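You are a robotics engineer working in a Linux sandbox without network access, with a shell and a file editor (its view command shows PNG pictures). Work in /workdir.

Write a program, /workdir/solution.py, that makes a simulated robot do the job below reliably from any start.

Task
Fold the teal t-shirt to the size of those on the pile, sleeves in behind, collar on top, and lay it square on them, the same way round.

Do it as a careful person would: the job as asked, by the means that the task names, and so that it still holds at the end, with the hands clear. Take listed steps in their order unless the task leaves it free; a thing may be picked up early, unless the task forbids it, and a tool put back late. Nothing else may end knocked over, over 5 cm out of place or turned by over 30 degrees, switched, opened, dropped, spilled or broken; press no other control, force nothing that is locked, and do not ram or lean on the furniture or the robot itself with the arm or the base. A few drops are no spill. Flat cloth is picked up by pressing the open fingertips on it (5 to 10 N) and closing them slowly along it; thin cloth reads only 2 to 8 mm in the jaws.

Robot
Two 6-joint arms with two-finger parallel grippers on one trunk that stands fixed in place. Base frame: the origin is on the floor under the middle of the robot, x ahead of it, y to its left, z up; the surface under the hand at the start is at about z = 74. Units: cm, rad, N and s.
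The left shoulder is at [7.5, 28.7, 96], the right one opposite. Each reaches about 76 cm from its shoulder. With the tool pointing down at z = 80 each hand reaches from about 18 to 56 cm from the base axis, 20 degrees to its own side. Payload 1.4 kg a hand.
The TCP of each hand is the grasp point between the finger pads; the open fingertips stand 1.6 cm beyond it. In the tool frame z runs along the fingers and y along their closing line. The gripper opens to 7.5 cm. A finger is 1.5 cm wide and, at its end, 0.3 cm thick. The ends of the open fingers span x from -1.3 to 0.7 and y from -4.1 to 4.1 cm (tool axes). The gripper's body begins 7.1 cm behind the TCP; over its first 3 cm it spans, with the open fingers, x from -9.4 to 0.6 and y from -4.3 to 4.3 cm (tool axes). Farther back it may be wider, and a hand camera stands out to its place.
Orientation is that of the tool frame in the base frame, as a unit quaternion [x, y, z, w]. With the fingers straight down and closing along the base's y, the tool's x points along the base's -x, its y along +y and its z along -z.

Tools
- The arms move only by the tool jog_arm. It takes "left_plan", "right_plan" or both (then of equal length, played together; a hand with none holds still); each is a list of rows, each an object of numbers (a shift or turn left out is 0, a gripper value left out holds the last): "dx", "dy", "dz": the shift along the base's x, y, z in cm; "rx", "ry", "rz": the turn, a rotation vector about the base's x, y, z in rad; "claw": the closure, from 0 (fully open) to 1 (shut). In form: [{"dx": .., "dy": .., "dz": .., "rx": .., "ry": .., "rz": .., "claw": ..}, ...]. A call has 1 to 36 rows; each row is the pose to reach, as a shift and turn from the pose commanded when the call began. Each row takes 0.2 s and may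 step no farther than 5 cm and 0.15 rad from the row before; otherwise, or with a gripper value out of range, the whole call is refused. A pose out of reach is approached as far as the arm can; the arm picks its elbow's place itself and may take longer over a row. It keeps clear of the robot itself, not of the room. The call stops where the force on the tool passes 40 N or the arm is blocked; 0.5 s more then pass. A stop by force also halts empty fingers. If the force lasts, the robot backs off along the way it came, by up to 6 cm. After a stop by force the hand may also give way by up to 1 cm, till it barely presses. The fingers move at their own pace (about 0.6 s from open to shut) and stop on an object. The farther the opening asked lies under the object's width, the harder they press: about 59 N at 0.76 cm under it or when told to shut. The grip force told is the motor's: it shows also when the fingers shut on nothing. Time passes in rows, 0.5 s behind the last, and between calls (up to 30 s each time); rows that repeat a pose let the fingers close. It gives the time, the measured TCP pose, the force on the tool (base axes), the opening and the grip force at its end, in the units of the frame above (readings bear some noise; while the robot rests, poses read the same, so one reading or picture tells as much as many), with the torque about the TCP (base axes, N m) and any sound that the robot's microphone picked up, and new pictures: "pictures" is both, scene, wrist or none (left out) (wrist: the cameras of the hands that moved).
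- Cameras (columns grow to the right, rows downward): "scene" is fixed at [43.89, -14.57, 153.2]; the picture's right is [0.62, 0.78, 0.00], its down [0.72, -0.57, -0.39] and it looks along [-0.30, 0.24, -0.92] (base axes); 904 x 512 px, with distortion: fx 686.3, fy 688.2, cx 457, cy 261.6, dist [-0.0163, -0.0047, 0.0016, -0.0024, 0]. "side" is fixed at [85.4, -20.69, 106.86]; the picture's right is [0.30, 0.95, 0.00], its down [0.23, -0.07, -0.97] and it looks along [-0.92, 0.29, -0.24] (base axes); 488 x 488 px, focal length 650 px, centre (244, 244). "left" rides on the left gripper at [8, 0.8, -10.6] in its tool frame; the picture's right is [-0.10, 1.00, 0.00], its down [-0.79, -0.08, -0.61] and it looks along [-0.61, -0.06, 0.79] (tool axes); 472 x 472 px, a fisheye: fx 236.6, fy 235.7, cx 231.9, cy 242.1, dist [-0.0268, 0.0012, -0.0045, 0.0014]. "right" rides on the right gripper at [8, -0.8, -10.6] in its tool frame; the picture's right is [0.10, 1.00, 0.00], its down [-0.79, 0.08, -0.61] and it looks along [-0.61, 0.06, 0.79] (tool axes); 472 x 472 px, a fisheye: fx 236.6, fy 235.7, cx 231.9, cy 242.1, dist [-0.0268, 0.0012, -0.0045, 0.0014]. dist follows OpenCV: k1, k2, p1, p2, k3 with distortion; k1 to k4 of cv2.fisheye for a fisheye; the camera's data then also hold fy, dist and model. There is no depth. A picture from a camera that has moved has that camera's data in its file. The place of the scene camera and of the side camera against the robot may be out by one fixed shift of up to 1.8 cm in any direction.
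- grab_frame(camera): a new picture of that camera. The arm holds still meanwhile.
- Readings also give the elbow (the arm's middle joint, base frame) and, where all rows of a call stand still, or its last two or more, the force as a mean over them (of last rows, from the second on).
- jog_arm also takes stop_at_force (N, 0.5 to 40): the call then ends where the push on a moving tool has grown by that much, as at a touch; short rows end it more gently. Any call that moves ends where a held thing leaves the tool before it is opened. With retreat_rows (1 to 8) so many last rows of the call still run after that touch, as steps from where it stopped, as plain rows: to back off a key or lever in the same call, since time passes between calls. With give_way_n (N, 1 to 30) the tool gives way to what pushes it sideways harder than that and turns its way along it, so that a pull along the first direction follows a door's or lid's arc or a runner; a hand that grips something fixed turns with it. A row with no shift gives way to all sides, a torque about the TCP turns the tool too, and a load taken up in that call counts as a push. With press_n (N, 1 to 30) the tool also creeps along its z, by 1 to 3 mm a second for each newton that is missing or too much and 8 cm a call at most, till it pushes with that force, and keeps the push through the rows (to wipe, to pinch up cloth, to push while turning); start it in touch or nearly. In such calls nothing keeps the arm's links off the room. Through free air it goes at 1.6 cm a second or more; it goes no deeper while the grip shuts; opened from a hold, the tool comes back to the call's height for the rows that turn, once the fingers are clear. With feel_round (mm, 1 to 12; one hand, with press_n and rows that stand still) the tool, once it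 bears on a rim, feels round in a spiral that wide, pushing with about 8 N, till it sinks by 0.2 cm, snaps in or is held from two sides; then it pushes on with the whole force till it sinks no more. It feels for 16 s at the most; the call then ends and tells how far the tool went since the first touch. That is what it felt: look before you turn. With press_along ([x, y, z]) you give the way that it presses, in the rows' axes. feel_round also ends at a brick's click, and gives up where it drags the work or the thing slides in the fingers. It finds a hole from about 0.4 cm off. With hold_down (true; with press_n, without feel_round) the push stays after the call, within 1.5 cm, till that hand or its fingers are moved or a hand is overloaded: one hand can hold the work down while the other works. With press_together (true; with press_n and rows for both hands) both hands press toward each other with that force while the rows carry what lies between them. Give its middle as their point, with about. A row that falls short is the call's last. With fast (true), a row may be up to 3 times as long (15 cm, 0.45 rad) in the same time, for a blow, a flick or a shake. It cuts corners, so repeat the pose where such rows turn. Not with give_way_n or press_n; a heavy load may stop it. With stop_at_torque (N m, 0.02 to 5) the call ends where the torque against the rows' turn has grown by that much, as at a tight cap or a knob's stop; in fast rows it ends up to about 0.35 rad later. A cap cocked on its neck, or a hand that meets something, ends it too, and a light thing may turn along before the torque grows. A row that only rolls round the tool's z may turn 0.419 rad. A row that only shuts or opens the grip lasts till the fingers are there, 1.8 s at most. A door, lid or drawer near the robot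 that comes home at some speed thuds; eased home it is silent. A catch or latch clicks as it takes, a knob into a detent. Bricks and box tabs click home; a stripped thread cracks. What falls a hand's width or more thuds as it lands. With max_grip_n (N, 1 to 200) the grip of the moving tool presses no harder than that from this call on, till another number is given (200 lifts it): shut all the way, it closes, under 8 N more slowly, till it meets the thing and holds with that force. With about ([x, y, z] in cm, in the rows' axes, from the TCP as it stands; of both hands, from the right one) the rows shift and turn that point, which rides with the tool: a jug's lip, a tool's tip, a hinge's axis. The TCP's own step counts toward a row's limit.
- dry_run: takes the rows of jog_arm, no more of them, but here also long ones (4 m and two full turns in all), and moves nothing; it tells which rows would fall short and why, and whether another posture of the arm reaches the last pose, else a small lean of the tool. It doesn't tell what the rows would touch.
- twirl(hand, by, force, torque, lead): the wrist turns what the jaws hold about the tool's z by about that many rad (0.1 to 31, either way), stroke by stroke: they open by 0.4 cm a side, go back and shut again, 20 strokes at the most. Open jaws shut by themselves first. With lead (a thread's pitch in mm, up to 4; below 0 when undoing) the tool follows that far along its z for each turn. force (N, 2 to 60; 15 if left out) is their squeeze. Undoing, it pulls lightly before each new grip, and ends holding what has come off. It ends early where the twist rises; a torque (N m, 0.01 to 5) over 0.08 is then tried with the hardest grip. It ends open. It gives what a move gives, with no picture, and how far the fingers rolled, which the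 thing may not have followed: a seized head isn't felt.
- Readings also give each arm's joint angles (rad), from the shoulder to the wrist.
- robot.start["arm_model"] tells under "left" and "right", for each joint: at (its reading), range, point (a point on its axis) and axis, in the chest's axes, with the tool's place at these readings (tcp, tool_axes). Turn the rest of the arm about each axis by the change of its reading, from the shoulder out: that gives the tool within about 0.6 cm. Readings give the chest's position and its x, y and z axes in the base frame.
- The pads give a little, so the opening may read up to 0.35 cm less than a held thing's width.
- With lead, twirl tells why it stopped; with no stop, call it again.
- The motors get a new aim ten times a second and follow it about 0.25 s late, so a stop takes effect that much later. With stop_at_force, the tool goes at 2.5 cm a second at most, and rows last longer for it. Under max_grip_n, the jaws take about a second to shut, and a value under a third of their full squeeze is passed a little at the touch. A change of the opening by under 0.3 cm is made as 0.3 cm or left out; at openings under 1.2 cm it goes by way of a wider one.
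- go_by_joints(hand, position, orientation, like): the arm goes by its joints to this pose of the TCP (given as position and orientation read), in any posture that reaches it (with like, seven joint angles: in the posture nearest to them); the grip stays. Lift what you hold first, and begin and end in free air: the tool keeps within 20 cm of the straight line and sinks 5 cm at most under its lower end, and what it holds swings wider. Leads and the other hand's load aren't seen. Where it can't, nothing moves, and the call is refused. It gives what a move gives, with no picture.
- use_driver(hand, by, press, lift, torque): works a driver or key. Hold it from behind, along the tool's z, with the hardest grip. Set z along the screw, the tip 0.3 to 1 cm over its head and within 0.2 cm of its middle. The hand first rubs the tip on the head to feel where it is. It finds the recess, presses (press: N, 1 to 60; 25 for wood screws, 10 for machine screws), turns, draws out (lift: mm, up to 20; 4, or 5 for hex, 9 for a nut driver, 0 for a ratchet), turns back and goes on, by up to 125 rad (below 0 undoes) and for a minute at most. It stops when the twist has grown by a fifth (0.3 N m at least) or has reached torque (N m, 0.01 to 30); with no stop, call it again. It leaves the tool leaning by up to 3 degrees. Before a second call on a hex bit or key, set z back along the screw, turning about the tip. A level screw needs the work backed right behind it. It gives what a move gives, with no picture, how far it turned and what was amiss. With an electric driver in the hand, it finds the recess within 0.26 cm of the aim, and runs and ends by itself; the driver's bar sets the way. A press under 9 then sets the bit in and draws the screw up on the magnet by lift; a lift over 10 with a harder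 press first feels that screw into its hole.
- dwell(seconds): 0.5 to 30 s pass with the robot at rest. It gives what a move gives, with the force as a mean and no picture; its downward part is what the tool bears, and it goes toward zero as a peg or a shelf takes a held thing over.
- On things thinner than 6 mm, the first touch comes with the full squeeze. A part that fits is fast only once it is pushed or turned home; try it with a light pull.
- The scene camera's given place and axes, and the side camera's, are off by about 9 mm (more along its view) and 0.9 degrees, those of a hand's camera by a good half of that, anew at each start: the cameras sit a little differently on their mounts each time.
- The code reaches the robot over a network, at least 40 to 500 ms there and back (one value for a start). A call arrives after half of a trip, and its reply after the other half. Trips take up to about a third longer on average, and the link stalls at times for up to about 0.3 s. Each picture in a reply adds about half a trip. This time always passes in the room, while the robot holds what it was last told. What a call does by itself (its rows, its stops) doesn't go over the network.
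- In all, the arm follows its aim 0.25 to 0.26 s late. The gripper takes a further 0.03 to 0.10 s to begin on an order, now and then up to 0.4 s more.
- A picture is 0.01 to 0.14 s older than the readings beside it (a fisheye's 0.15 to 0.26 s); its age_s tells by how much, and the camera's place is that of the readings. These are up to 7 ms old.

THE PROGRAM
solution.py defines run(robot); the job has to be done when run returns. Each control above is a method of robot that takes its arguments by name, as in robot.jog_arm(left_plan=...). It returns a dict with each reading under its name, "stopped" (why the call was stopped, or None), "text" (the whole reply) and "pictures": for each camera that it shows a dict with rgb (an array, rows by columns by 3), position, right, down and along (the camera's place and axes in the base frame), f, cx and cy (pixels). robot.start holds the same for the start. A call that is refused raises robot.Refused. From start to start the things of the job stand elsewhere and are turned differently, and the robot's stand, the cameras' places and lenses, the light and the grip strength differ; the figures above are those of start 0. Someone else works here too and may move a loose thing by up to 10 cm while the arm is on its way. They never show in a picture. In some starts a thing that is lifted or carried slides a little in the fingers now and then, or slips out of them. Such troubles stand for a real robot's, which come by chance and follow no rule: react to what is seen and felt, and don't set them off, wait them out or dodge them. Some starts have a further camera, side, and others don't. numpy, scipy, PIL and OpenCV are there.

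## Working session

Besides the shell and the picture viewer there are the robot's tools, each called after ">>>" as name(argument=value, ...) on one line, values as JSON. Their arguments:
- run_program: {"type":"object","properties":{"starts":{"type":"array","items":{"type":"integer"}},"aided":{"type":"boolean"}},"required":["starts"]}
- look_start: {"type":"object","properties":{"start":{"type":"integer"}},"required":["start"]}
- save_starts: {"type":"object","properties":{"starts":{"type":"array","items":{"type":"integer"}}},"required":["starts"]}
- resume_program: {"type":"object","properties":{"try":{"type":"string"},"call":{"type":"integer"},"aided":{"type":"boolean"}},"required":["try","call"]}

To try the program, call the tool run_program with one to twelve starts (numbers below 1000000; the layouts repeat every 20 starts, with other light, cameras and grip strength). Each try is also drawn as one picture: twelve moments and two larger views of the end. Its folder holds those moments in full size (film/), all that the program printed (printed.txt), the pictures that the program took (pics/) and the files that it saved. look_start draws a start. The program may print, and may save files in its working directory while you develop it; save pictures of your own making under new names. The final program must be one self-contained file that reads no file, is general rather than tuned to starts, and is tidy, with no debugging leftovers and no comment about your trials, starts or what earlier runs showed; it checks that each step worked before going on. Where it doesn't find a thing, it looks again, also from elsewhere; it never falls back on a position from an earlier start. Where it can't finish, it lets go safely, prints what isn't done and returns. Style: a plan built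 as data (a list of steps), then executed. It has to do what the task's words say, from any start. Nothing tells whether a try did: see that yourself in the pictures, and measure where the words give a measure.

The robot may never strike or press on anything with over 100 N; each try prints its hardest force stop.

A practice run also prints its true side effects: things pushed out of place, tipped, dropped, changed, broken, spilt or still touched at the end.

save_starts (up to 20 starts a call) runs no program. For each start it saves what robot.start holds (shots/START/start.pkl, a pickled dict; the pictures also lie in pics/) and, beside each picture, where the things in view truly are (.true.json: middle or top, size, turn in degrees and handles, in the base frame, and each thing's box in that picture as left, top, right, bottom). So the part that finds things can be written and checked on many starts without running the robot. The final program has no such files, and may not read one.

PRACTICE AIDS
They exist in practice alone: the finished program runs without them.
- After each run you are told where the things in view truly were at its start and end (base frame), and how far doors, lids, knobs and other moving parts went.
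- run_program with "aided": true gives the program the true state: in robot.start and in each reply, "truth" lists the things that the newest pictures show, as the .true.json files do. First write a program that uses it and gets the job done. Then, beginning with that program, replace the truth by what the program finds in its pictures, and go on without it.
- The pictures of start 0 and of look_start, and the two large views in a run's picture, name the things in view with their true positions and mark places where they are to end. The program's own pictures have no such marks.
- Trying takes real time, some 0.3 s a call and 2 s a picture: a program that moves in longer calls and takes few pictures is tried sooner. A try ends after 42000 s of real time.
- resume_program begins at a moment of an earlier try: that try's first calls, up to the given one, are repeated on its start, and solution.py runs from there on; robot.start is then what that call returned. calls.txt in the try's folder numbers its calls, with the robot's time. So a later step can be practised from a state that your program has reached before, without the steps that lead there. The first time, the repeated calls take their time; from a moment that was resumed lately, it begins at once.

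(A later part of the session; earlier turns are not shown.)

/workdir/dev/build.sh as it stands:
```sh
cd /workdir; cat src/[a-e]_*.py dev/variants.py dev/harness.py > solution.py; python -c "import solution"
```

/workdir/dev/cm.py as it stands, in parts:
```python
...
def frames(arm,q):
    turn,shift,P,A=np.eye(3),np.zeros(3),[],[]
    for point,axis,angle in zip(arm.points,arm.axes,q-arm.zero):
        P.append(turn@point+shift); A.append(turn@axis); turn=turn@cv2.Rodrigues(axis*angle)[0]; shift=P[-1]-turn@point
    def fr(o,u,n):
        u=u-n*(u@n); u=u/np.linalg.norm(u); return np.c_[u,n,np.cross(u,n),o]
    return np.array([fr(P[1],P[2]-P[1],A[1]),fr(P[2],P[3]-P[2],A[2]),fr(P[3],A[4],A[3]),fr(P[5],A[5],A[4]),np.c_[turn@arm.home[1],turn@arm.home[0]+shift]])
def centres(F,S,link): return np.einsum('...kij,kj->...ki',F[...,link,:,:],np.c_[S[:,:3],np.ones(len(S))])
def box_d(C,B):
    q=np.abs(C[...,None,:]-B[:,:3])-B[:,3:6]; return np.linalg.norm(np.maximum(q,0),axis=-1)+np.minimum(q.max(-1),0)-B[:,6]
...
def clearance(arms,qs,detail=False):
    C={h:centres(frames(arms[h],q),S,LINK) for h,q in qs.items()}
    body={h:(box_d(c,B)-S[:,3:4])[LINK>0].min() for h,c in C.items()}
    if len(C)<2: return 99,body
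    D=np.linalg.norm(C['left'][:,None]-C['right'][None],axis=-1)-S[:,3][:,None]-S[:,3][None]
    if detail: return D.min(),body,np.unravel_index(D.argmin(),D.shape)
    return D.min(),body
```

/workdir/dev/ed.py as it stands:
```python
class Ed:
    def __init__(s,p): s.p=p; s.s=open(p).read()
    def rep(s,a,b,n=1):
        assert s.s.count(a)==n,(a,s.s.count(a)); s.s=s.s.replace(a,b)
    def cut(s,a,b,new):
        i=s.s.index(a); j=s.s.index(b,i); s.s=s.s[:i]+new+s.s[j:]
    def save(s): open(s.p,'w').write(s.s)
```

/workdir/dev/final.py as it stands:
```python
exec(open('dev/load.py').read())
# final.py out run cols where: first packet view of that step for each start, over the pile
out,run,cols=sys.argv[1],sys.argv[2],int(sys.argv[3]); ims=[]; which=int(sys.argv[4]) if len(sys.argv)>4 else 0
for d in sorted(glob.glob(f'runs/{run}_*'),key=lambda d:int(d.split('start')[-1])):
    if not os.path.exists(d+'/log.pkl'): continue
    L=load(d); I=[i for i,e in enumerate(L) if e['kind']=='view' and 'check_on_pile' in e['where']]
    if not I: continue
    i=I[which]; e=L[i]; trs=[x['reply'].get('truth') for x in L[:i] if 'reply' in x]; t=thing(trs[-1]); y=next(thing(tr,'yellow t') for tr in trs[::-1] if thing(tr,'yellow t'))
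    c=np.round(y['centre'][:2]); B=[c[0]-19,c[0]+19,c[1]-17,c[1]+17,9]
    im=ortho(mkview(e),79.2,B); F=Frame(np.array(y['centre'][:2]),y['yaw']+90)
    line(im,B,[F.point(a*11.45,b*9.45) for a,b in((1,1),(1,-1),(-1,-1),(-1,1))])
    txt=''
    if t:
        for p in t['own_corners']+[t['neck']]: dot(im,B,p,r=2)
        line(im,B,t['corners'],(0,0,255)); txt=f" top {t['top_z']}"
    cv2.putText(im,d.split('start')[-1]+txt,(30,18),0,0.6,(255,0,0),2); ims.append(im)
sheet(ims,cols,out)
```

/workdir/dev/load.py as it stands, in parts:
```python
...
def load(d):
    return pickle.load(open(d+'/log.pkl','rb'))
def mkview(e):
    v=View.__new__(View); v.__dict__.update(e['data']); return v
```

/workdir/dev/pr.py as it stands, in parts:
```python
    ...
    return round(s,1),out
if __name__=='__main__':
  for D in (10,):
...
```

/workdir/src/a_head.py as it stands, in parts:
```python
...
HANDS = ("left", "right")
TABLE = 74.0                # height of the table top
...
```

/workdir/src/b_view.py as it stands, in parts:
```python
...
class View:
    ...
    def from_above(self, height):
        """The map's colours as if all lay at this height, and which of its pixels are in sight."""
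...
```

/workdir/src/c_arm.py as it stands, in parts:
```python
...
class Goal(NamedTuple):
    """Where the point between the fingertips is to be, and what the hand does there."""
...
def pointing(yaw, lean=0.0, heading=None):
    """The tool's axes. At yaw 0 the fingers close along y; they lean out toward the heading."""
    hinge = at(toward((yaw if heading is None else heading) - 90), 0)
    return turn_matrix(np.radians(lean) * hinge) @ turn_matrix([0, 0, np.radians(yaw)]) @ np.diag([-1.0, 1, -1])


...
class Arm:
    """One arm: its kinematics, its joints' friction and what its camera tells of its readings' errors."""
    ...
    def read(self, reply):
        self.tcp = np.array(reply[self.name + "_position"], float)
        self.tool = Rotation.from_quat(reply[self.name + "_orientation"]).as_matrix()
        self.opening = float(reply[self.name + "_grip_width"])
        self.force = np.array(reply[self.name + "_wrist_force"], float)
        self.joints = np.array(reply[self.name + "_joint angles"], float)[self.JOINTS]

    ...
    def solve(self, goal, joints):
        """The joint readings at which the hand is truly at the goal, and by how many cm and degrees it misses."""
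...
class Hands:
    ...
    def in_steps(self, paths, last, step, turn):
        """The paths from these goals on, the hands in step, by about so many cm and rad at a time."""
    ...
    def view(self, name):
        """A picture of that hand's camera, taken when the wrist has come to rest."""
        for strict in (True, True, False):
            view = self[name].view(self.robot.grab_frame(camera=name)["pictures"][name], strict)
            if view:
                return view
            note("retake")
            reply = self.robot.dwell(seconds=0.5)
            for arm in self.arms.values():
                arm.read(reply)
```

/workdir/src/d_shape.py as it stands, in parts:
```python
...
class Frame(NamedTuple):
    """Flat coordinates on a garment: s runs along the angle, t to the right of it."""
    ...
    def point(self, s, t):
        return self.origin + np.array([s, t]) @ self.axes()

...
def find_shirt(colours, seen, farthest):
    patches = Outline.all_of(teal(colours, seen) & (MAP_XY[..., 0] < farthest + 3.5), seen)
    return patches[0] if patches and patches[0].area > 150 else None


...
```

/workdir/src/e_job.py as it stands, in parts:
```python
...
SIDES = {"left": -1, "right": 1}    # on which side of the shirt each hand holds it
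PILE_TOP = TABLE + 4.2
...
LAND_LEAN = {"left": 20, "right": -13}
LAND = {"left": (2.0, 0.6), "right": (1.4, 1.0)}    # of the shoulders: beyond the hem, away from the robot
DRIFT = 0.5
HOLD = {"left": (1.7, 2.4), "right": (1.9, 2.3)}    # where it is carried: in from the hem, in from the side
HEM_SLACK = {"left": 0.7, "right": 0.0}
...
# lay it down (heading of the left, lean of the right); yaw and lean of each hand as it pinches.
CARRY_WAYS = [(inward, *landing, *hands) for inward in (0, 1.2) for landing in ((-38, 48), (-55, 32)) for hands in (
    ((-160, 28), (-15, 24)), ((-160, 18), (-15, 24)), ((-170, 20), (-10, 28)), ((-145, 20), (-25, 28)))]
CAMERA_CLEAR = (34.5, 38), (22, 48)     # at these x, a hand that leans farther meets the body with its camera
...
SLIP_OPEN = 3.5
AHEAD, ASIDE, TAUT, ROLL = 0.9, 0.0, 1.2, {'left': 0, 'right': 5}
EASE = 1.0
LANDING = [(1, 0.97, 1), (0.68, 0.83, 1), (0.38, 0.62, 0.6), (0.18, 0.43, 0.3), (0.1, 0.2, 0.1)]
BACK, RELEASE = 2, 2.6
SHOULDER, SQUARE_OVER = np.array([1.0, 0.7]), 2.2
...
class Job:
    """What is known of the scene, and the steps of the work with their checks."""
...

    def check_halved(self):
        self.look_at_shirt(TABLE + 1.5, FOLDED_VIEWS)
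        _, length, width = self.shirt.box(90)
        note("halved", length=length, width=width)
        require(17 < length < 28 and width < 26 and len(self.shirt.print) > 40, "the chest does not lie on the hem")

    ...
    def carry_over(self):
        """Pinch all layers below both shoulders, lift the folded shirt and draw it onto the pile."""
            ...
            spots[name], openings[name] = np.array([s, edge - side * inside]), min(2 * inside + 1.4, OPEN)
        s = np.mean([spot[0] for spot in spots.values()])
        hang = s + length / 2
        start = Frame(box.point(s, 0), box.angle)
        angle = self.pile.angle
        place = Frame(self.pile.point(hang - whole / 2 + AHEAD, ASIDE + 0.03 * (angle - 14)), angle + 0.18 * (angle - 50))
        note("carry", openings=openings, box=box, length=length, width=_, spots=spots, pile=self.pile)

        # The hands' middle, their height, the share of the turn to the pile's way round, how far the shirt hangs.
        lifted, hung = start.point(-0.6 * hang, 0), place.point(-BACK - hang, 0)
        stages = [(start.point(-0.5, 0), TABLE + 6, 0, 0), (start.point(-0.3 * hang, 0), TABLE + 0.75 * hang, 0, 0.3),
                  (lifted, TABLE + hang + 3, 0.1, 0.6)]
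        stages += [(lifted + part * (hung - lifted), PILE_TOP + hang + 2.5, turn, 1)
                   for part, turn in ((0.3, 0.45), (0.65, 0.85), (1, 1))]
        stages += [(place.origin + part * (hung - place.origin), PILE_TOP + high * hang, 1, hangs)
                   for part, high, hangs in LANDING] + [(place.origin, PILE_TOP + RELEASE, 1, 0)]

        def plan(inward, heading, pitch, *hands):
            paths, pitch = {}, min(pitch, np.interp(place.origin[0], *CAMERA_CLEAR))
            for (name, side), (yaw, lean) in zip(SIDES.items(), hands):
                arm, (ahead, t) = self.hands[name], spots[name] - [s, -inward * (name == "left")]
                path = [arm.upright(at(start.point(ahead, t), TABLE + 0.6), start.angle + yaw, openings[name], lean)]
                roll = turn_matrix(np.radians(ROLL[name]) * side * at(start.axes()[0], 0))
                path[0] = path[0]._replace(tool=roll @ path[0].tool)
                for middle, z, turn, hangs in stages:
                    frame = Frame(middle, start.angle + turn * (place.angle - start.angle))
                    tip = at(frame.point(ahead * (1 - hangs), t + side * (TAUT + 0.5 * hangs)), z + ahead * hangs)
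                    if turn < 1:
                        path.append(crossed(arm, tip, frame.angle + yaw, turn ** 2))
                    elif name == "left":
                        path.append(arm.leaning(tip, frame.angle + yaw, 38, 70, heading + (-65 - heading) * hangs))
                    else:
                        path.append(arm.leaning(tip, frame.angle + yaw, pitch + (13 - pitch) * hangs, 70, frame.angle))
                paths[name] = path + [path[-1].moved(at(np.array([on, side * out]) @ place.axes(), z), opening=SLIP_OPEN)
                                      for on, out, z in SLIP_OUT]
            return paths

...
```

```bash
cd /workdir && python - <<'E'
exec(open('dev/load.py').read())
import cm
start=pickle.load(open('shots/4/start.pkl','rb')); arms={h:Arm(h,start) for h in HANDS}
a=arms['right']
for x in (15,17,19):
  for z in (92,95.7):
    out=[]
    for yaw in (-23,-45,0):
      for p in (13,0,-10):
        g=Goal(np.array([x,-37.,z]),pointing(yaw,p,-8),0); q,m,t=a.solve(g,a.ahead)
        C=cm.centres(cm.frames(a,q),cm.S,cm.LINK); D=(cm.box_d(C,cm.B)-cm.S[:,3:4]); D[cm.LINK==0]=99; i,j=np.unravel_index(D.argmin(),D.shape)
        # own upper arm
        own=(np.linalg.norm(C[cm.LINK==4][:,None]-C[cm.LINK==0][None],axis=-1)-cm.S[cm.LINK==4,3][:,None]-cm.S[cm.LINK==0,3][None]).min()
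        out.append('y%d p%d: %.1f(l%d,b%d) own%.1f m%.1f'%(yaw,p,D.min(),cm.LINK[i],j,own,m))
    print(x,z,' | '.join(out))
E
```

```text
15 92 y-23 p13: 1.4(l4,b3) own3.0 m0.0 | y-23 p0: 2.1(l4,b0) own3.2 m0.0 | y-23 p-10: 2.1(l4,b0) own3.9 m0.0 | y-45 p13: 1.0(l4,b3) own0.5 m0.0 | y-45 p0: 2.1(l4,b0) own1.7 m0.0 | y-45 p-10: 2.1(l4,b0) own3.0 m0.0 | y0 p13: 1.8(l3,b3) own5.6 m0.0 | y0 p0: 2.1(l4,b0) own6.2 m0.0 | y0 p-10: 2.1(l4,b0) own6.4 m0.0
15 95.7 y-23 p13: 4.3(l3,b3) own5.2 m0.0 | y-23 p0: 5.8(l4,b0) own3.5 m0.0 | y-23 p-10: 5.8(l4,b0) own2.6 m0.0 | y-45 p13: 4.5(l3,b3) own3.5 m0.0 | y-45 p0: 5.8(l4,b0) own3.0 m0.0 | y-45 p-10: 5.8(l4,b0) own3.0 m0.0 | y0 p13: 3.7(l3,b3) own7.0 m0.0 | y0 p0: 5.7(l3,b3) own6.3 m0.0 | y0 p-10: 5.8(l4,b0) own5.3 m0.0
17 92 y-23 p13: 1.2(l4,b3) own2.3 m0.0 | y-23 p0: 2.4(l4,b0) own3.2 m0.0 | y-23 p-10: 2.4(l4,b0) own4.3 m0.0 | y-45 p13: 1.0(l4,b3) own0.5 m0.0 | y-45 p0: 2.4(l4,b0) own2.4 m0.0 | y-45 p-10: 2.3(l4,b0) own4.0 m0.0 | y0 p13: 2.7(l4,b0) own5.6 m0.0 | y0 p0: 2.5(l4,b0) own6.3 m0.0 | y0 p-10: 2.4(l4,b0) own6.4 m0.0
17 95.7 y-23 p13: 4.6(l4,b3) own4.6 m0.0 | y-23 p0: 6.0(l4,b0) own3.8 m0.0 | y-23 p-10: 5.9(l4,b0) own3.0 m0.0 | y-45 p13: 4.7(l4,b3) own3.4 m0.0 | y-45 p0: 5.9(l4,b0) own4.0 m0.0 | y-45 p-10: 5.9(l4,b0) own3.9 m0.0 | y0 p13: 5.1(l3,b3) own7.5 m0.0 | y0 p0: 6.0(l4,b0) own6.3 m0.0 | y0 p-10: 5.9(l4,b0) own5.3 m0.0
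19 92 y-23 p13: 1.2(l4,b3) own2.3 m0.0 | y-23 p0: 3.5(l4,b0) own3.6 m0.0 | y-23 p-10: 3.3(l4,b0) own4.9 m0.0 | y-45 p13: 1.7(l4,b3) own1.4 m0.0 | y-45 p0: 3.4(l4,b0) own3.5 m0.0 | y-45 p-10: 3.3(l4,b0) own5.2 m0.0 | y0 p13: 3.8(l4,b0) own5.7 m0.0 | y0 p0: 3.5(l4,b0) own6.4 m0.0 | y0 p-10: 3.4(l4,b0) own6.6 m0.0
19 95.7 y-23 p13: 4.6(l4,b3) own4.4 m0.0 | y-23 p0: 6.6(l4,b0) own4.3 m0.0 | y-23 p-10: 6.5(l4,b0) own3.4 m0.0 | y-45 p13: 5.1(l4,b3) own3.9 m0.0 | y-45 p0: 6.5(l4,b0) own5.0 m0.0 | y-45 p-10: 6.5(l4,b0) own4.8 m0.0 | y0 p13: 6.5(l4,b3) own7.2 m0.0 | y0 p0: 6.7(l4,b0) own6.4 m0.0 | y0 p-10: 6.6(l4,b0) own5.4 m0.0
```

```bash
cd /workdir && cat > dev/replan.py <<'E'
exec(open('dev/load.py').read())
import cm
def note(*a,**k): pass
def job_of(d):
    L=load(d); k=next(i for i,e in enumerate(L) if e.get('tag')=='carry'); n=int(d.split('start')[-1])
    start=pickle.load(open('shots/4/start.pkl','rb')); start['pictures']={}
    class R: pass
    r=R(); r.start=start; j=Job(r)
    i=max(i for i,e in enumerate(L[:k]) if e['kind']=='view' and 'check_halved' in e['where'])
    j.shirt=find_shirt(*mkview(L[i]).from_above(TABLE+1.5),60); c=L[k]; j.pile=Frame(np.array(c['pile'][0]),c['pile'][1]); j.size=np.array([22.9,18.9])
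    h=next(e for e in L if e.get('tag')=='half'); F=Frame(np.array(h['frame'][0]),h['frame'][1]); j.hem=Frame(F.point(h['hem'],h['width']/2),F.angle),h['width']
    for name in HANDS: j.hands[name].errors=[e for e in L[:k] if e['kind']=='view' and e['name']==name][-1]['errors']
    return j
def report(j,paths,verbose=True):
    fine=j.hands.in_steps(paths,{n:g[0] for n,g in paths.items()},6.5,0.4); q={h:j.hands[h].ahead for h in HANDS}; out=[]
    for i,(gl,gr) in enumerate(zip(fine['left'],fine['right'])):
        q={h:j.hands[h].solve(g,q[h])[0] for h,g in zip(HANDS,(gl,gr))}
        D,body,(a,b)=cm.clearance(j.hands.arms,q,True); out.append((D,body['left'],body['right']))
        if verbose: print(i+1,gl.tip,gr.tip,'arms %.1f (%d,%d) body %.1f %.1f'%(D,cm.LINK[a],cm.LINK[b],body['left'],body['right']))
    return np.array(out)
if __name__=='__main__':
  for d in sys.argv[1:]:
    j=job_of(glob.glob(f'runs/*_start{d}')[-1])
    def can(paths): report(j,paths); return True
    j.hands.can_do=can; j.handle=lambda *a:None; j.carry_over()
E
python dev/replan.py 5147
```

```text
1 [28.1  6.  80.6] [42.7  5.  80.6] arms 6.7 (4,3) body 6.6 16.5
2 [28.1  6.  74.6] [42.7  5.  74.6] arms 6.7 (4,3) body 6.5 16.8
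3 [28.1  6.  74.6] [42.7  5.  74.6] arms 6.7 (4,3) body 6.5 16.8
4 [26.9  5.5 80. ] [43.9  4.5 80. ] arms 9.9 (4,3) body 4.6 16.4
5 [26.5  1.5 85.2] [43.9  0.5 85.2] arms 10.2 (4,3) body 6.4 16.2
6 [26.4  0.  88.6] [43.7 -2.5 88.5] arms 11.1 (4,3) body 8.1 16.1
7 [26.3 -1.5 92. ] [43.6 -5.4 91.9] arms 11.8 (4,1) body 9.3 16.1
8 [25.4 -2.5 93.2] [41.1 -9.4 93.1] arms 13.1 (4,1) body 9.1 15.9
9 [24.5 -3.4 94.5] [ 38.6 -13.3  94.3] arms 13.2 (4,4) body 9.1 15.8
10 [23.6 -4.3 95.7] [ 36.2 -17.3  95.5] arms 13.6 (4,4) body 9.4 15.7
11 [23.3 -6.3 95.7] [ 32.4 -20.9  95.5] arms 12.2 (4,4) body 9.2 13.5
12 [23.1 -8.3 95.7] [ 28.6 -24.6  95.5] arms 11.6 (4,4) body 9.0 10.6
13 [ 22.9 -10.3  95.7] [ 24.8 -28.2  95.5] arms 11.7 (4,4) body 8.9 9.0
14 [ 21.1 -14.5  95.7] [ 20.7 -32.4  95.5] arms 8.0 (4,0) body 8.0 6.1
15 [ 19.2 -18.7  95.7] [ 16.7 -36.6  95.5] arms 3.4 (4,0) body 5.1 4.9
16 [ 19.2 -18.7  92.8] [ 16.7 -36.6  92.6] arms 2.2 (4,0) body 3.6 2.1
17 [ 24.6 -19.5  90.7] [ 22.  -37.4  90.5] arms 4.6 (4,0) body 4.4 2.5
18 [ 29.6 -20.4  87.5] [ 27.  -37.9  87.4] arms 7.7 (2,0) body 3.9 5.8
19 [ 33.  -21.1  84.7] [ 30.4 -38.2  84.6] arms 7.1 (2,0) body 3.1 7.9
20 [ 34.3 -21.4  81.2] [ 31.7 -38.3  81.2] arms 7.1 (2,0) body 4.1 4.7
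21 [ 36.  -21.6  80.8] [ 33.4 -38.5  80.8] arms 7.6 (2,0) body 5.2 5.4
22 [ 36.1 -21.1  80.8] [ 33.3 -39.   80.8] arms 7.9 (2,0) body 5.3 5.3
23 [ 36.4 -20.2  80.8] [ 33.4 -40.   80.8] arms 8.7 (2,0) body 5.6 5.4
24 [ 36.8 -19.2  81.3] [ 33.5 -41.   81.3] arms 9.5 (2,0) body 6.2 5.8
25 [ 36.9 -19.1  85.5] [ 33.5 -41.2  85.5] arms 9.3 (2,0) body 6.8 9.1
26 [ 36.9 -18.9  89.8] [ 33.5 -41.3  89.8] arms 10.1 (2,0) body 8.6 12.1
```

```bash
cd /workdir && mkdir -p old/src032 && cp src/* old/src032/ && grep -h "# placed" runs/032_*/log.txt | cut -c1-170; python - <<'E'
exec(open('dev/ed.py').read())
e=Ed('src/e_job.py')
e.cut("        # The hands' middle, their height","            for (name, side), (yaw, lean) in zip(SIDES.items(), hands):",'''        def stages(back):
            """The hands' middle, their height, the share of the turn to the pile's way, how far the shirt hangs."""
            lifted, hung = start.point(-0.6 * hang, 0), place.point(-back - hang, 0)
            return [(start.point(-0.5, 0), TABLE + 6, 0, 0), (start.point(-0.3 * hang, 0), TABLE + 0.75 * hang, 0, 0.3),
                    (lifted, TABLE + hang + 3, 0.1, 0.6),
                    *((lifted + part * (hung - lifted), PILE_TOP + hang + 2.5, turn, 1)
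                      for part, turn in ((0.3, 0.45), (0.65, 0.85), (1, 1))),
                    *((place.origin + part * (hung - place.origin), PILE_TOP + high * hang, 1, hangs)
                      for part, high, hangs in LANDING), (place.origin, PILE_TOP + RELEASE, 1, 0)]

        def plan(inward, sooner, heading, pitch, *hands):
            back = min(BACK, place.origin[0] - hang - NEAREST_HUNG) - sooner
            paths, pitch = {}, min(pitch, np.interp(place.origin[0], *CAMERA_CLEAR))
''')
e.rep("for middle, z, turn, hangs in stages:","for middle, z, turn, hangs in stages(back):")
e.rep("CARRY_WAYS = [(inward, *landing, *hands) for inward in (0, 1.2) for landing in ((-38, 48), (-55, 32)) for hands in (\n    ",
      "CARRY_WAYS = [(*change, *landing, *hands) for change in ((0, 0), (1.2, 0), (0, 2.5))\n              for landing in ((-38, 48), (-55, 32)) for hands in (\n    ")
e.rep("BACK, RELEASE = 2, 2.6","BACK, RELEASE, NEAREST_HUNG = 2, 2.6, 19.5")
e.rep("LANDING = [(1, 0.97, 1),","LANDING = [(0.95, 0.97, 1),")
e.rep('HOLD = {"left": (1.7, 2.4)','HOLD = {"left": (1.7, 2.9)')
e.rep("AHEAD, ASIDE, TAUT, ROLL = 0.9, 0.0,","AHEAD, ASIDE, TAUT, ROLL = 0.6, 0.0,")
e.rep('{"left": (2.0, 0.6), "right": (1.4, 1.0)}','{"left": (2.6, 0.9), "right": (1.9, 1.0)}')
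e.save()
E
cat > dev/variants.py <<'E'

V = dict(film=('fold_in_half',))
VARIANTS = [{}, dict(BACK=4.5)]
E
sh dev/build.sh && python dev/replan.py 5147 | sed -n 13,22p;  python dev/fake.py 4880 300 | head -5
```

```text
  # placed {'beneath': [[1.39, -1.09], 5.0], 'overhang': [[2.41, -0.08], [-0.51, 1.72]], 'ways': [[0.0, -2.37], [1.41, 0.0]]}
  # placed {'beneath': [[1.4, -1.12], 4.0], 'overhang': [[2.43, 0.03], [-0.2, 1.56]], 'ways': [[0.0, -1.61], [0.09, 0.31]]}
  # placed {'beneath': None, 'overhang': [[-4.07, 29.84], [-0.72, -27.5]], 'ways': [[1.83, -0.0], [0.09, 3.5]]}
  # placed {'beneath': None, 'overhang': [[-4.24, 29.67], [-0.48, -27.45]], 'ways': [[1.38, -0.0], [0.02, 3.5]]}
  # placed {'beneath': None, 'overhang': [[-4.02, 29.49], [-0.75, -27.21]], 'ways': [[1.87, -0.0], [0.35, 3.5]]}
  # placed {'beneath': [[0.36, -0.21], -2.0], 'overhang': [[-0.38, 0.71], [-1.09, 0.96]], 'ways': [[1.79, -0.0], [1.5, 0.0]]}
  # placed {'beneath': [[0.04, 0.41], 0.0], 'overhang': [[-0.75, 1.73], [-0.82, 0.91]], 'ways': [[1.01, -0.0], [1.28, 0.0]]}
  # placed {'beneath': [[-0.11, -1.08], 1.0], 'overhang': [[-1.04, -0.52], [-0.88, 1.44]], 'ways': [[0.0, -1.48], [1.18, 0.0]]}
  # placed {'beneath': [[0.25, 0.15], -2.0], 'overhang': [[-0.63, 0.7], [-1.16, 0.37]], 'ways': [[1.72, -0.0], [0.32, 0.71]]}
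  # placed {'beneath': [[-0.11, -0.26], -1.0], 'overhang': [[-1.13, -0.15], [-0.79, 0.58]], 'ways': [[0.56, -0.42], [0.03, 0.26]]}
  # placed {'beneath': [[2.35, -1.26], -2.0], 'overhang': [[2.91, -1.01], [-1.6, 1.8]], 'ways': [[1.51, -0.37], [0.77, 0.0]]}
  # placed {'beneath': [[0.3, -0.33], 2.0], 'overhang': [[-0.67, 0.26], [-1.24, 0.81]], 'ways': [[0.76, -0.63], [1.65, 0.0]]}
  # placed {'beneath': [[-0.14, 0.35], 0.0], 'overhang': [[-1.22, 1.12], [-0.95, 0.42]], 'ways': [[0.61, -0.06], [0.62, 0.0]]}
  # placed {'beneath': [[0.29, 0.69], -3.0], 'overhang': [[-0.42, 0.97], [-1.05, -0.3]], 'ways': [[1.14, -1.15], [0.6, 0.99]]}
  # placed {'beneath': [[0.69, 0.89], 0.0], 'overhang': [[-0.43, 1.63], [-1.81, -0.14]], 'ways': [[0.88, -0.0], [1.24, 1.26]]}
13 [ 24.1 -11.   95.7] [ 25.9 -28.4  95.5] arms 11.2 (4,4) body 9.5 9.7
14 [ 22.4 -15.2  95.7] [ 22.1 -32.7  95.5] arms 7.8 (4,0) body 8.3 6.6
15 [ 20.8 -19.5  95.7] [ 18.3 -36.9  95.5] arms 3.3 (4,0) body 4.7 5.0
16 [ 21.6 -19.6  92.8] [ 19.1 -37.   92.6] arms 2.5 (4,0) body 3.1 2.4
17 [ 25.6 -20.2  90.7] [ 23.1 -37.6  90.5] arms 4.9 (4,0) body 4.7 3.4
18 [ 30.  -21.   87.5] [ 27.5 -38.   87.4] arms 7.3 (2,0) body 4.0 6.5
19 [ 33.  -21.6  84.7] [ 30.4 -38.3  84.6] arms 6.6 (2,0) body 3.0 8.2
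20 [ 34.1 -21.9  81.2] [ 31.6 -38.3  81.2] arms 6.6 (2,0) body 3.9 5.0
21 [ 35.6 -22.1  80.8] [ 33.1 -38.5  80.8] arms 7.0 (2,0) body 5.0 5.4
22 [ 35.7 -21.6  80.8] [ 33.  -39.   80.8] arms 7.3 (2,0) body 5.0 5.4
The shirt lies folded on the pile.
7.5 g=0
  # miss {'left': [0.04, 0.01, -0.0], 'right': [0.23, -0.0, 0.01]}
71 grab_frame square_shoulders/look_on_pile/look_at_shirt/survey/view t=131.2 real=4 stop=None
  # placed {'beneath': [[0.96, -0.02], -1.0], 'overhang': [[0.23, -0.98], [-1.74, -0.91]], 'ways': [[2.29, -0.56], [1.72, 1.55]]}
```

```bash
cd /workdir && sed -i 's/pitch + (13 - pitch) \* hangs/pitch * (1 - 0.75 * hangs)/' src/e_job.py && sh dev/build.sh && python dev/replan.py 5147 | sed -n 15,18p
```

```text
15 [ 20.8 -19.5  95.7] [ 18.3 -36.9  95.5] arms 3.2 (4,0) body 4.7 6.3
16 [ 21.6 -19.6  92.8] [ 19.1 -37.   92.6] arms 2.5 (4,0) body 3.1 4.2
17 [ 25.6 -20.2  90.7] [ 23.1 -37.6  90.5] arms 4.7 (4,0) body 4.7 5.8
18 [ 30.  -21.   87.5] [ 27.5 -38.   87.4] arms 7.2 (2,0) body 4.0 7.3
```

>>> run_program(starts=[5367,5387,5408,5436,5446,5461,5485,5517,5522,5549,5572,5599], aided=true)

```text
start 5367: the program ran to its end; ended at 155 s after 72 calls; force stops 0; side effects: none; picture: runs/033_start5367/film.png
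truly, at the start (base frame, cm): teal t-shirt middle [30.7, -2.2, 75.2], its own corners (two of the hem, then the upper outer ends) [[36.2, 15.5, 75.1], [32.0, 12.2, 74.2], [44.5, 3.9, 74.9], [33.3, -11.6, 74.6]], the middle of its top edge [34.0, -19.6, 74.2], 47% lying open; folded yellow t-shirt middle [32.5, -40.8, 77.1], turned -71.0 degrees; folded white t-shirt middle [32.3, -40.3, 75.0], turned -74.0 degrees; wooden cruet stand middle [63.6, -34.0, 75.3], turned 90.0 degrees; checked napkin middle [68.9, -0.5, 75.3], its own corners [[83.1, 14.2, 74.0], [57.3, 17.0, 74.0], [58.0, -17.0, 74.0], [74.2, -18.6, 74.0]], 65% lying open
truly, at the end (base frame, cm): teal t-shirt middle [31.6, -40.5, 79.6], its own corners (two of the hem, then the upper outer ends) [[36.9, -37.8, 79.4], [37.1, -45.0, 79.6], [36.1, -42.8, 78.6], [33.0, -42.1, 80.4]], the middle of its top edge [43.8, -40.3, 78.3], 28% lying open; folded yellow t-shirt middle [32.2, -39.9, 77.1], turned -79.0 degrees; folded white t-shirt middle [32.1, -39.4, 75.0], turned -80.0 degrees; bread basket middle [69.0, 34.0, 76.0], turned 90.0 degrees; wooden cruet stand middle [63.6, -34.0, 75.3], turned 90.0 degrees
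The shirt lies folded on the pile.

start 5387: the program ran to its end; ended at 136 s after 77 calls; force stops 0; side effects: none; picture: runs/033_start5387/film.png
truly, at the start (base frame, cm): teal t-shirt middle [30.7, -2.2, 75.2], its own corners (two of the hem, then the upper outer ends) [[36.2, 15.5, 75.1], [32.0, 12.2, 74.2], [44.5, 3.9, 74.9], [33.3, -11.6, 74.6]], the middle of its top edge [34.0, -19.6, 74.2], 47% lying open; folded yellow t-shirt middle [32.5, -40.8, 77.1], turned -71.0 degrees; folded white t-shirt middle [32.3, -40.3, 75.0], turned -74.0 degrees
truly, at the end (base frame, cm): teal t-shirt middle [31.5, -39.9, 79.7], its own corners (two of the hem, then the upper outer ends) [[36.8, -35.1, 79.3], [36.7, -43.7, 79.1], [35.4, -44.2, 79.3], [33.3, -39.8, 79.7]], the middle of its top edge [38.9, -37.5, 78.3], 28% lying open; folded yellow t-shirt middle [32.3, -39.6, 77.1], turned -75.0 degrees; folded white t-shirt middle [32.2, -39.2, 75.0], turned -76.0 degrees; bread basket middle [69.0, 34.0, 76.0], turned 90.0 degrees
The shirt lies folded on the pile.

start 5408: the program ran to its end; ended at 148 s after 67 calls; force stops 0; side effects: none; picture: runs/033_start5408/film.png
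truly, at the start (base frame, cm): teal t-shirt middle [42.7, -8.5, 75.2], its own corners (two of the hem, then the upper outer ends) [[49.6, 8.7, 75.1], [45.2, 5.8, 74.2], [57.0, -3.6, 74.8], [44.5, -18.1, 74.6]], the middle of its top edge [44.6, -26.1, 74.2], 47% lying open; folded yellow t-shirt middle [38.4, -49.8, 77.1], turned -105.0 degrees; folded white t-shirt middle [38.2, -49.6, 75.0], turned -107.0 degrees
truly, at the end (base frame, cm): teal t-shirt middle [38.2, -49.0, 79.5], its own corners (two of the hem, then the upper outer ends) [[45.1, -46.1, 79.2], [41.4, -54.9, 79.1], [44.6, -45.1, 79.9], [40.1, -49.8, 79.3]], the middle of its top edge [49.8, -53.1, 78.4], 30% lying open; folded yellow t-shirt middle [39.1, -48.3, 77.1], turned -106.0 degrees; folded white t-shirt middle [39.0, -48.6, 75.0], turned -107.0 degrees
The shirt lies folded on the pile.

start 5436: the program ran to its end; ended at 140 s after 67 calls; force stops 0; side effects: none; picture: runs/033_start5436/film.png
truly, at the start (base frame, cm): teal t-shirt middle [31.4, 3.2, 75.2], its own corners (two of the hem, then the upper outer ends) [[38.2, 20.4, 75.1], [33.8, 17.5, 74.2], [45.7, 8.2, 74.8], [33.2, -6.4, 74.6]], the middle of its top edge [33.4, -14.4, 74.2], 47% lying open; folded yellow t-shirt middle [38.2, -41.2, 77.1], turned -76.0 degrees; folded white t-shirt middle [38.0, -40.3, 75.0], turned -78.0 degrees; checked napkin middle [68.9, -0.5, 75.3], its own corners [[83.1, 14.2, 74.0], [57.3, 17.0, 74.0], [58.0, -17.0, 74.0], [74.2, -18.6, 74.0]], 65% lying open; wooden cruet stand middle [63.6, -34.0, 75.3], turned 90.0 degrees
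truly, at the end (base frame, cm): teal t-shirt middle [36.8, -39.7, 79.5], its own corners (two of the hem, then the upper outer ends) [[42.3, -33.5, 79.2], [43.4, -43.8, 78.9], [41.0, -43.6, 79.2], [37.9, -37.1, 78.7]], the middle of its top edge [48.7, -37.0, 78.3], 30% lying open; folded yellow t-shirt middle [37.7, -39.6, 77.1], turned -75.0 degrees; folded white t-shirt middle [37.7, -39.1, 75.0], turned -77.0 degrees; bread basket middle [69.0, 34.0, 76.0], turned 90.0 degrees; wooden cruet stand middle [63.6, -34.0, 75.3], turned 90.0 degrees
The shirt lies folded on the pile.

start 5446: the program ran to its end; ended at 143 s after 71 calls; force stops 0; side effects: none; picture: runs/033_start5446/film.png
truly, at the start (base frame, cm): teal t-shirt middle [33.9, -9.5, 75.2], its own corners (two of the hem, then the upper outer ends) [[41.1, 7.6, 75.1], [36.7, 4.7, 74.2], [48.3, -4.8, 74.8], [35.5, -19.1, 74.6]], the middle of its top edge [35.5, -27.2, 74.2], 47% lying open; folded yellow t-shirt middle [44.9, -46.7, 77.1], turned -95.0 degrees; folded white t-shirt middle [44.7, -46.8, 75.0], turned -98.0 degrees
truly, at the end (base frame, cm): teal t-shirt middle [44.6, -46.0, 79.7], its own corners (two of the hem, then the upper outer ends) [[51.1, -42.3, 79.3], [50.6, -51.4, 79.3], [46.9, -41.8, 79.9], [45.9, -47.5, 79.5]], the middle of its top edge [56.1, -48.9, 78.3], 27% lying open; folded yellow t-shirt middle [45.1, -45.7, 77.1], turned -96.0 degrees; folded white t-shirt middle [44.9, -45.7, 75.0], turned -94.0 degrees; wooden cruet stand middle [73.6, -44.0, 75.3], turned 90.0 degrees
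The shirt lies folded on the pile.

start 5461: the program ran to its end; ended at 134 s after 70 calls; force stops 0; side effects: none; picture: runs/033_start5461/film.png
truly, at the start (base frame, cm): teal t-shirt middle [35.4, 1.2, 75.2], its own corners (two of the hem, then the upper outer ends) [[38.2, 19.5, 75.1], [34.6, 15.7, 74.2], [48.2, 9.2, 74.9], [39.3, -7.7, 74.6]], the middle of its top edge [41.2, -15.5, 74.2], 47% lying open; folded yellow t-shirt middle [37.7, -45.8, 77.1], turned -79.0 degrees; folded white t-shirt middle [37.7, -44.8, 75.0], turned -81.0 degrees
truly, at the end (base frame, cm): teal t-shirt middle [36.5, -44.8, 79.8], its own corners (two of the hem, then the upper outer ends) [[40.0, -39.9, 80.0], [42.1, -49.0, 79.6], [39.5, -39.5, 80.6], [39.0, -46.0, 79.2]], the middle of its top edge [47.5, -44.8, 78.3], 27% lying open; folded yellow t-shirt middle [37.7, -44.5, 77.1], turned -84.0 degrees; folded white t-shirt middle [37.8, -44.1, 75.0], turned -84.0 degrees
The shirt lies folded on the pile.

start 5485: the program ran to its end; ended at 116 s after 63 calls; force stops 0; side effects: none; picture: runs/033_start5485/film.png
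truly, at the start (base frame, cm): teal t-shirt middle [36.2, 10.5, 75.2], its own corners (two of the hem, then the upper outer ends) [[44.6, 27.1, 75.1], [39.9, 24.5, 74.2], [50.9, 14.2, 74.8], [37.2, 0.8, 74.6]], the middle of its top edge [36.6, -7.2, 74.2], 47% lying open; folded yellow t-shirt middle [36.0, -27.9, 77.1], turned -92.0 degrees; folded white t-shirt middle [35.9, -27.8, 75.0], turned -95.0 degrees
truly, at the end (base frame, cm): teal t-shirt middle [35.9, -27.4, 79.5], its own corners (two of the hem, then the upper outer ends) [[40.9, -23.8, 79.1], [40.8, -33.3, 78.9], [38.9, -23.3, 80.0], [39.1, -29.8, 79.3]], the middle of its top edge [48.0, -31.4, 77.1], 29% lying open; folded yellow t-shirt middle [36.0, -27.9, 77.1], turned -92.0 degrees; folded white t-shirt middle [35.9, -27.8, 75.0], turned -95.0 degrees
The shirt lies folded on the pile.

start 5517: the program ran to its end; ended at 142 s after 67 calls; force stops 0; side effects: none; picture: runs/033_start5517/film.png
truly, at the start (base frame, cm): teal t-shirt middle [37.2, -8.7, 75.2], its own corners (two of the hem, then the upper outer ends) [[39.5, 9.7, 75.1], [36.0, 5.8, 74.2], [49.8, -0.3, 74.9], [41.4, -17.5, 74.6]], the middle of its top edge [43.5, -25.3, 74.2], 47% lying open; folded yellow t-shirt middle [40.4, -47.6, 77.1], turned -74.0 degrees; folded white t-shirt middle [40.2, -46.8, 75.0], turned -76.0 degrees
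truly, at the end (base frame, cm): teal t-shirt middle [39.3, -46.3, 79.5], its own corners (two of the hem, then the upper outer ends) [[44.4, -39.8, 79.7], [45.6, -48.9, 79.0], [42.6, -42.8, 79.9], [39.5, -44.9, 80.5]], the middle of its top edge [50.0, -42.3, 78.3], 29% lying open; folded yellow t-shirt middle [39.8, -46.5, 77.1], turned -76.0 degrees; folded white t-shirt middle [39.8, -46.0, 75.0], turned -77.0 degrees; wooden cruet stand middle [68.6, -44.0, 75.3], turned 90.0 degrees
The shirt lies folded on the pile.

start 5522: the program ran to its end; ended at 135 s after 67 calls; force stops 0; side effects: none; picture: runs/033_start5522/film.png
truly, at the start (base frame, cm): teal t-shirt middle [46.5, -1.5, 75.2], its own corners (two of the hem, then the upper outer ends) [[50.9, 16.5, 75.1], [46.9, 13.0, 74.2], [59.9, 5.4, 74.8], [49.7, -10.7, 74.6]], the middle of its top edge [50.9, -18.7, 74.2], 47% lying open; folded yellow t-shirt middle [42.2, -40.6, 77.1], turned -84.0 degrees; folded white t-shirt middle [42.2, -39.9, 75.0], turned -87.0 degrees
truly, at the end (base frame, cm): teal t-shirt middle [41.7, -38.7, 79.5], its own corners (two of the hem, then the upper outer ends) [[48.1, -34.6, 79.0], [46.7, -45.3, 80.1], [45.5, -35.6, 78.8], [43.1, -37.6, 80.0]], the middle of its top edge [53.5, -38.5, 78.3], 30% lying open; folded yellow t-shirt middle [42.4, -38.8, 77.1], turned -89.0 degrees; folded white t-shirt middle [42.5, -38.8, 75.0], turned -89.0 degrees
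The shirt lies folded on the pile.

start 5549: the program ran to its end; ended at 141 s after 69 calls; force stops 0; side effects: none; picture: runs/033_start5549/film.png
truly, at the start (base frame, cm): teal t-shirt middle [42.6, 7.1, 75.2], its own corners (two of the hem, then the upper outer ends) [[46.1, 25.3, 75.1], [42.3, 21.6, 74.2], [55.7, 14.7, 74.8], [46.2, -2.0, 74.6]], the middle of its top edge [47.8, -9.8, 74.2], 47% lying open; folded yellow t-shirt middle [47.8, -35.4, 77.1], turned -77.0 degrees; folded white t-shirt middle [47.7, -34.5, 75.0], turned -79.0 degrees
truly, at the end (base frame, cm): teal t-shirt middle [46.3, -34.2, 79.7], its own corners (two of the hem, then the upper outer ends) [[52.9, -28.6, 79.0], [53.8, -38.3, 79.5], [49.5, -31.6, 78.8], [47.0, -32.7, 79.6]], the middle of its top edge [57.3, -32.4, 78.3], 28% lying open; folded yellow t-shirt middle [47.1, -33.8, 77.1], turned -78.0 degrees; folded white t-shirt middle [47.0, -33.3, 75.0], turned -79.0 degrees; wooden cruet stand middle [73.6, -29.0, 75.3], turned 90.0 degrees
The shirt lies folded on the pile.

start 5572: the program ran to its end; ended at 165 s after 80 calls; force stops 0; side effects: none; picture: runs/033_start5572/film.png
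truly, at the start (base frame, cm): teal t-shirt middle [30.5, -2.2, 75.2], its own corners (two of the hem, then the upper outer ends) [[37.9, 14.8, 75.1], [33.4, 12.0, 74.2], [44.9, 2.4, 74.9], [32.0, -11.8, 74.6]], the middle of its top edge [31.9, -19.9, 74.2], 47% lying open; folded yellow t-shirt middle [38.1, -39.6, 77.1], turned -104.0 degrees; folded white t-shirt middle [38.0, -39.4, 75.0], turned -106.0 degrees
truly, at the end (base frame, cm): teal t-shirt middle [37.1, -38.1, 79.5], its own corners (two of the hem, then the upper outer ends) [[43.1, -35.4, 79.7], [39.8, -44.5, 79.1], [41.6, -37.4, 78.7], [39.6, -40.2, 79.3]], the middle of its top edge [48.1, -43.1, 78.3], 31% lying open; folded yellow t-shirt middle [38.2, -38.3, 77.1], turned -110.0 degrees; folded white t-shirt middle [37.9, -38.2, 75.0], turned -111.0 degrees; wooden cruet stand middle [68.6, -39.0, 75.3], turned 90.0 degrees
The shirt lies folded on the pile.

start 5599: the program ran to its end; ended at 142 s after 72 calls; force stops 0; side effects: none; picture: runs/033_start5599/film.png
truly, at the start (base frame, cm): teal t-shirt middle [36.5, 5.4, 75.2], its own corners (two of the hem, then the upper outer ends) [[45.9, 21.4, 75.1], [41.1, 19.2, 74.2], [51.4, 8.2, 74.8], [36.9, -4.3, 74.6]], the middle of its top edge [35.7, -12.3, 74.2], 47% lying open; folded yellow t-shirt middle [40.2, -39.6, 77.1], turned -112.0 degrees; folded white t-shirt middle [40.0, -38.9, 75.0], turned -114.0 degrees
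truly, at the end (base frame, cm): teal t-shirt middle [39.6, -38.1, 79.5], its own corners (two of the hem, then the upper outer ends) [[47.8, -35.8, 79.7], [44.1, -42.5, 79.0], [44.6, -36.3, 79.7], [41.0, -39.9, 79.3]], the middle of its top edge [49.8, -44.2, 78.3], 30% lying open; folded yellow t-shirt middle [40.3, -37.9, 77.1], turned -114.0 degrees; folded white t-shirt middle [39.9, -37.4, 75.0], turned -117.0 degrees; wooden cruet stand middle [68.6, -34.0, 75.3], turned 90.0 degrees
The shirt lies folded on the pile.
```

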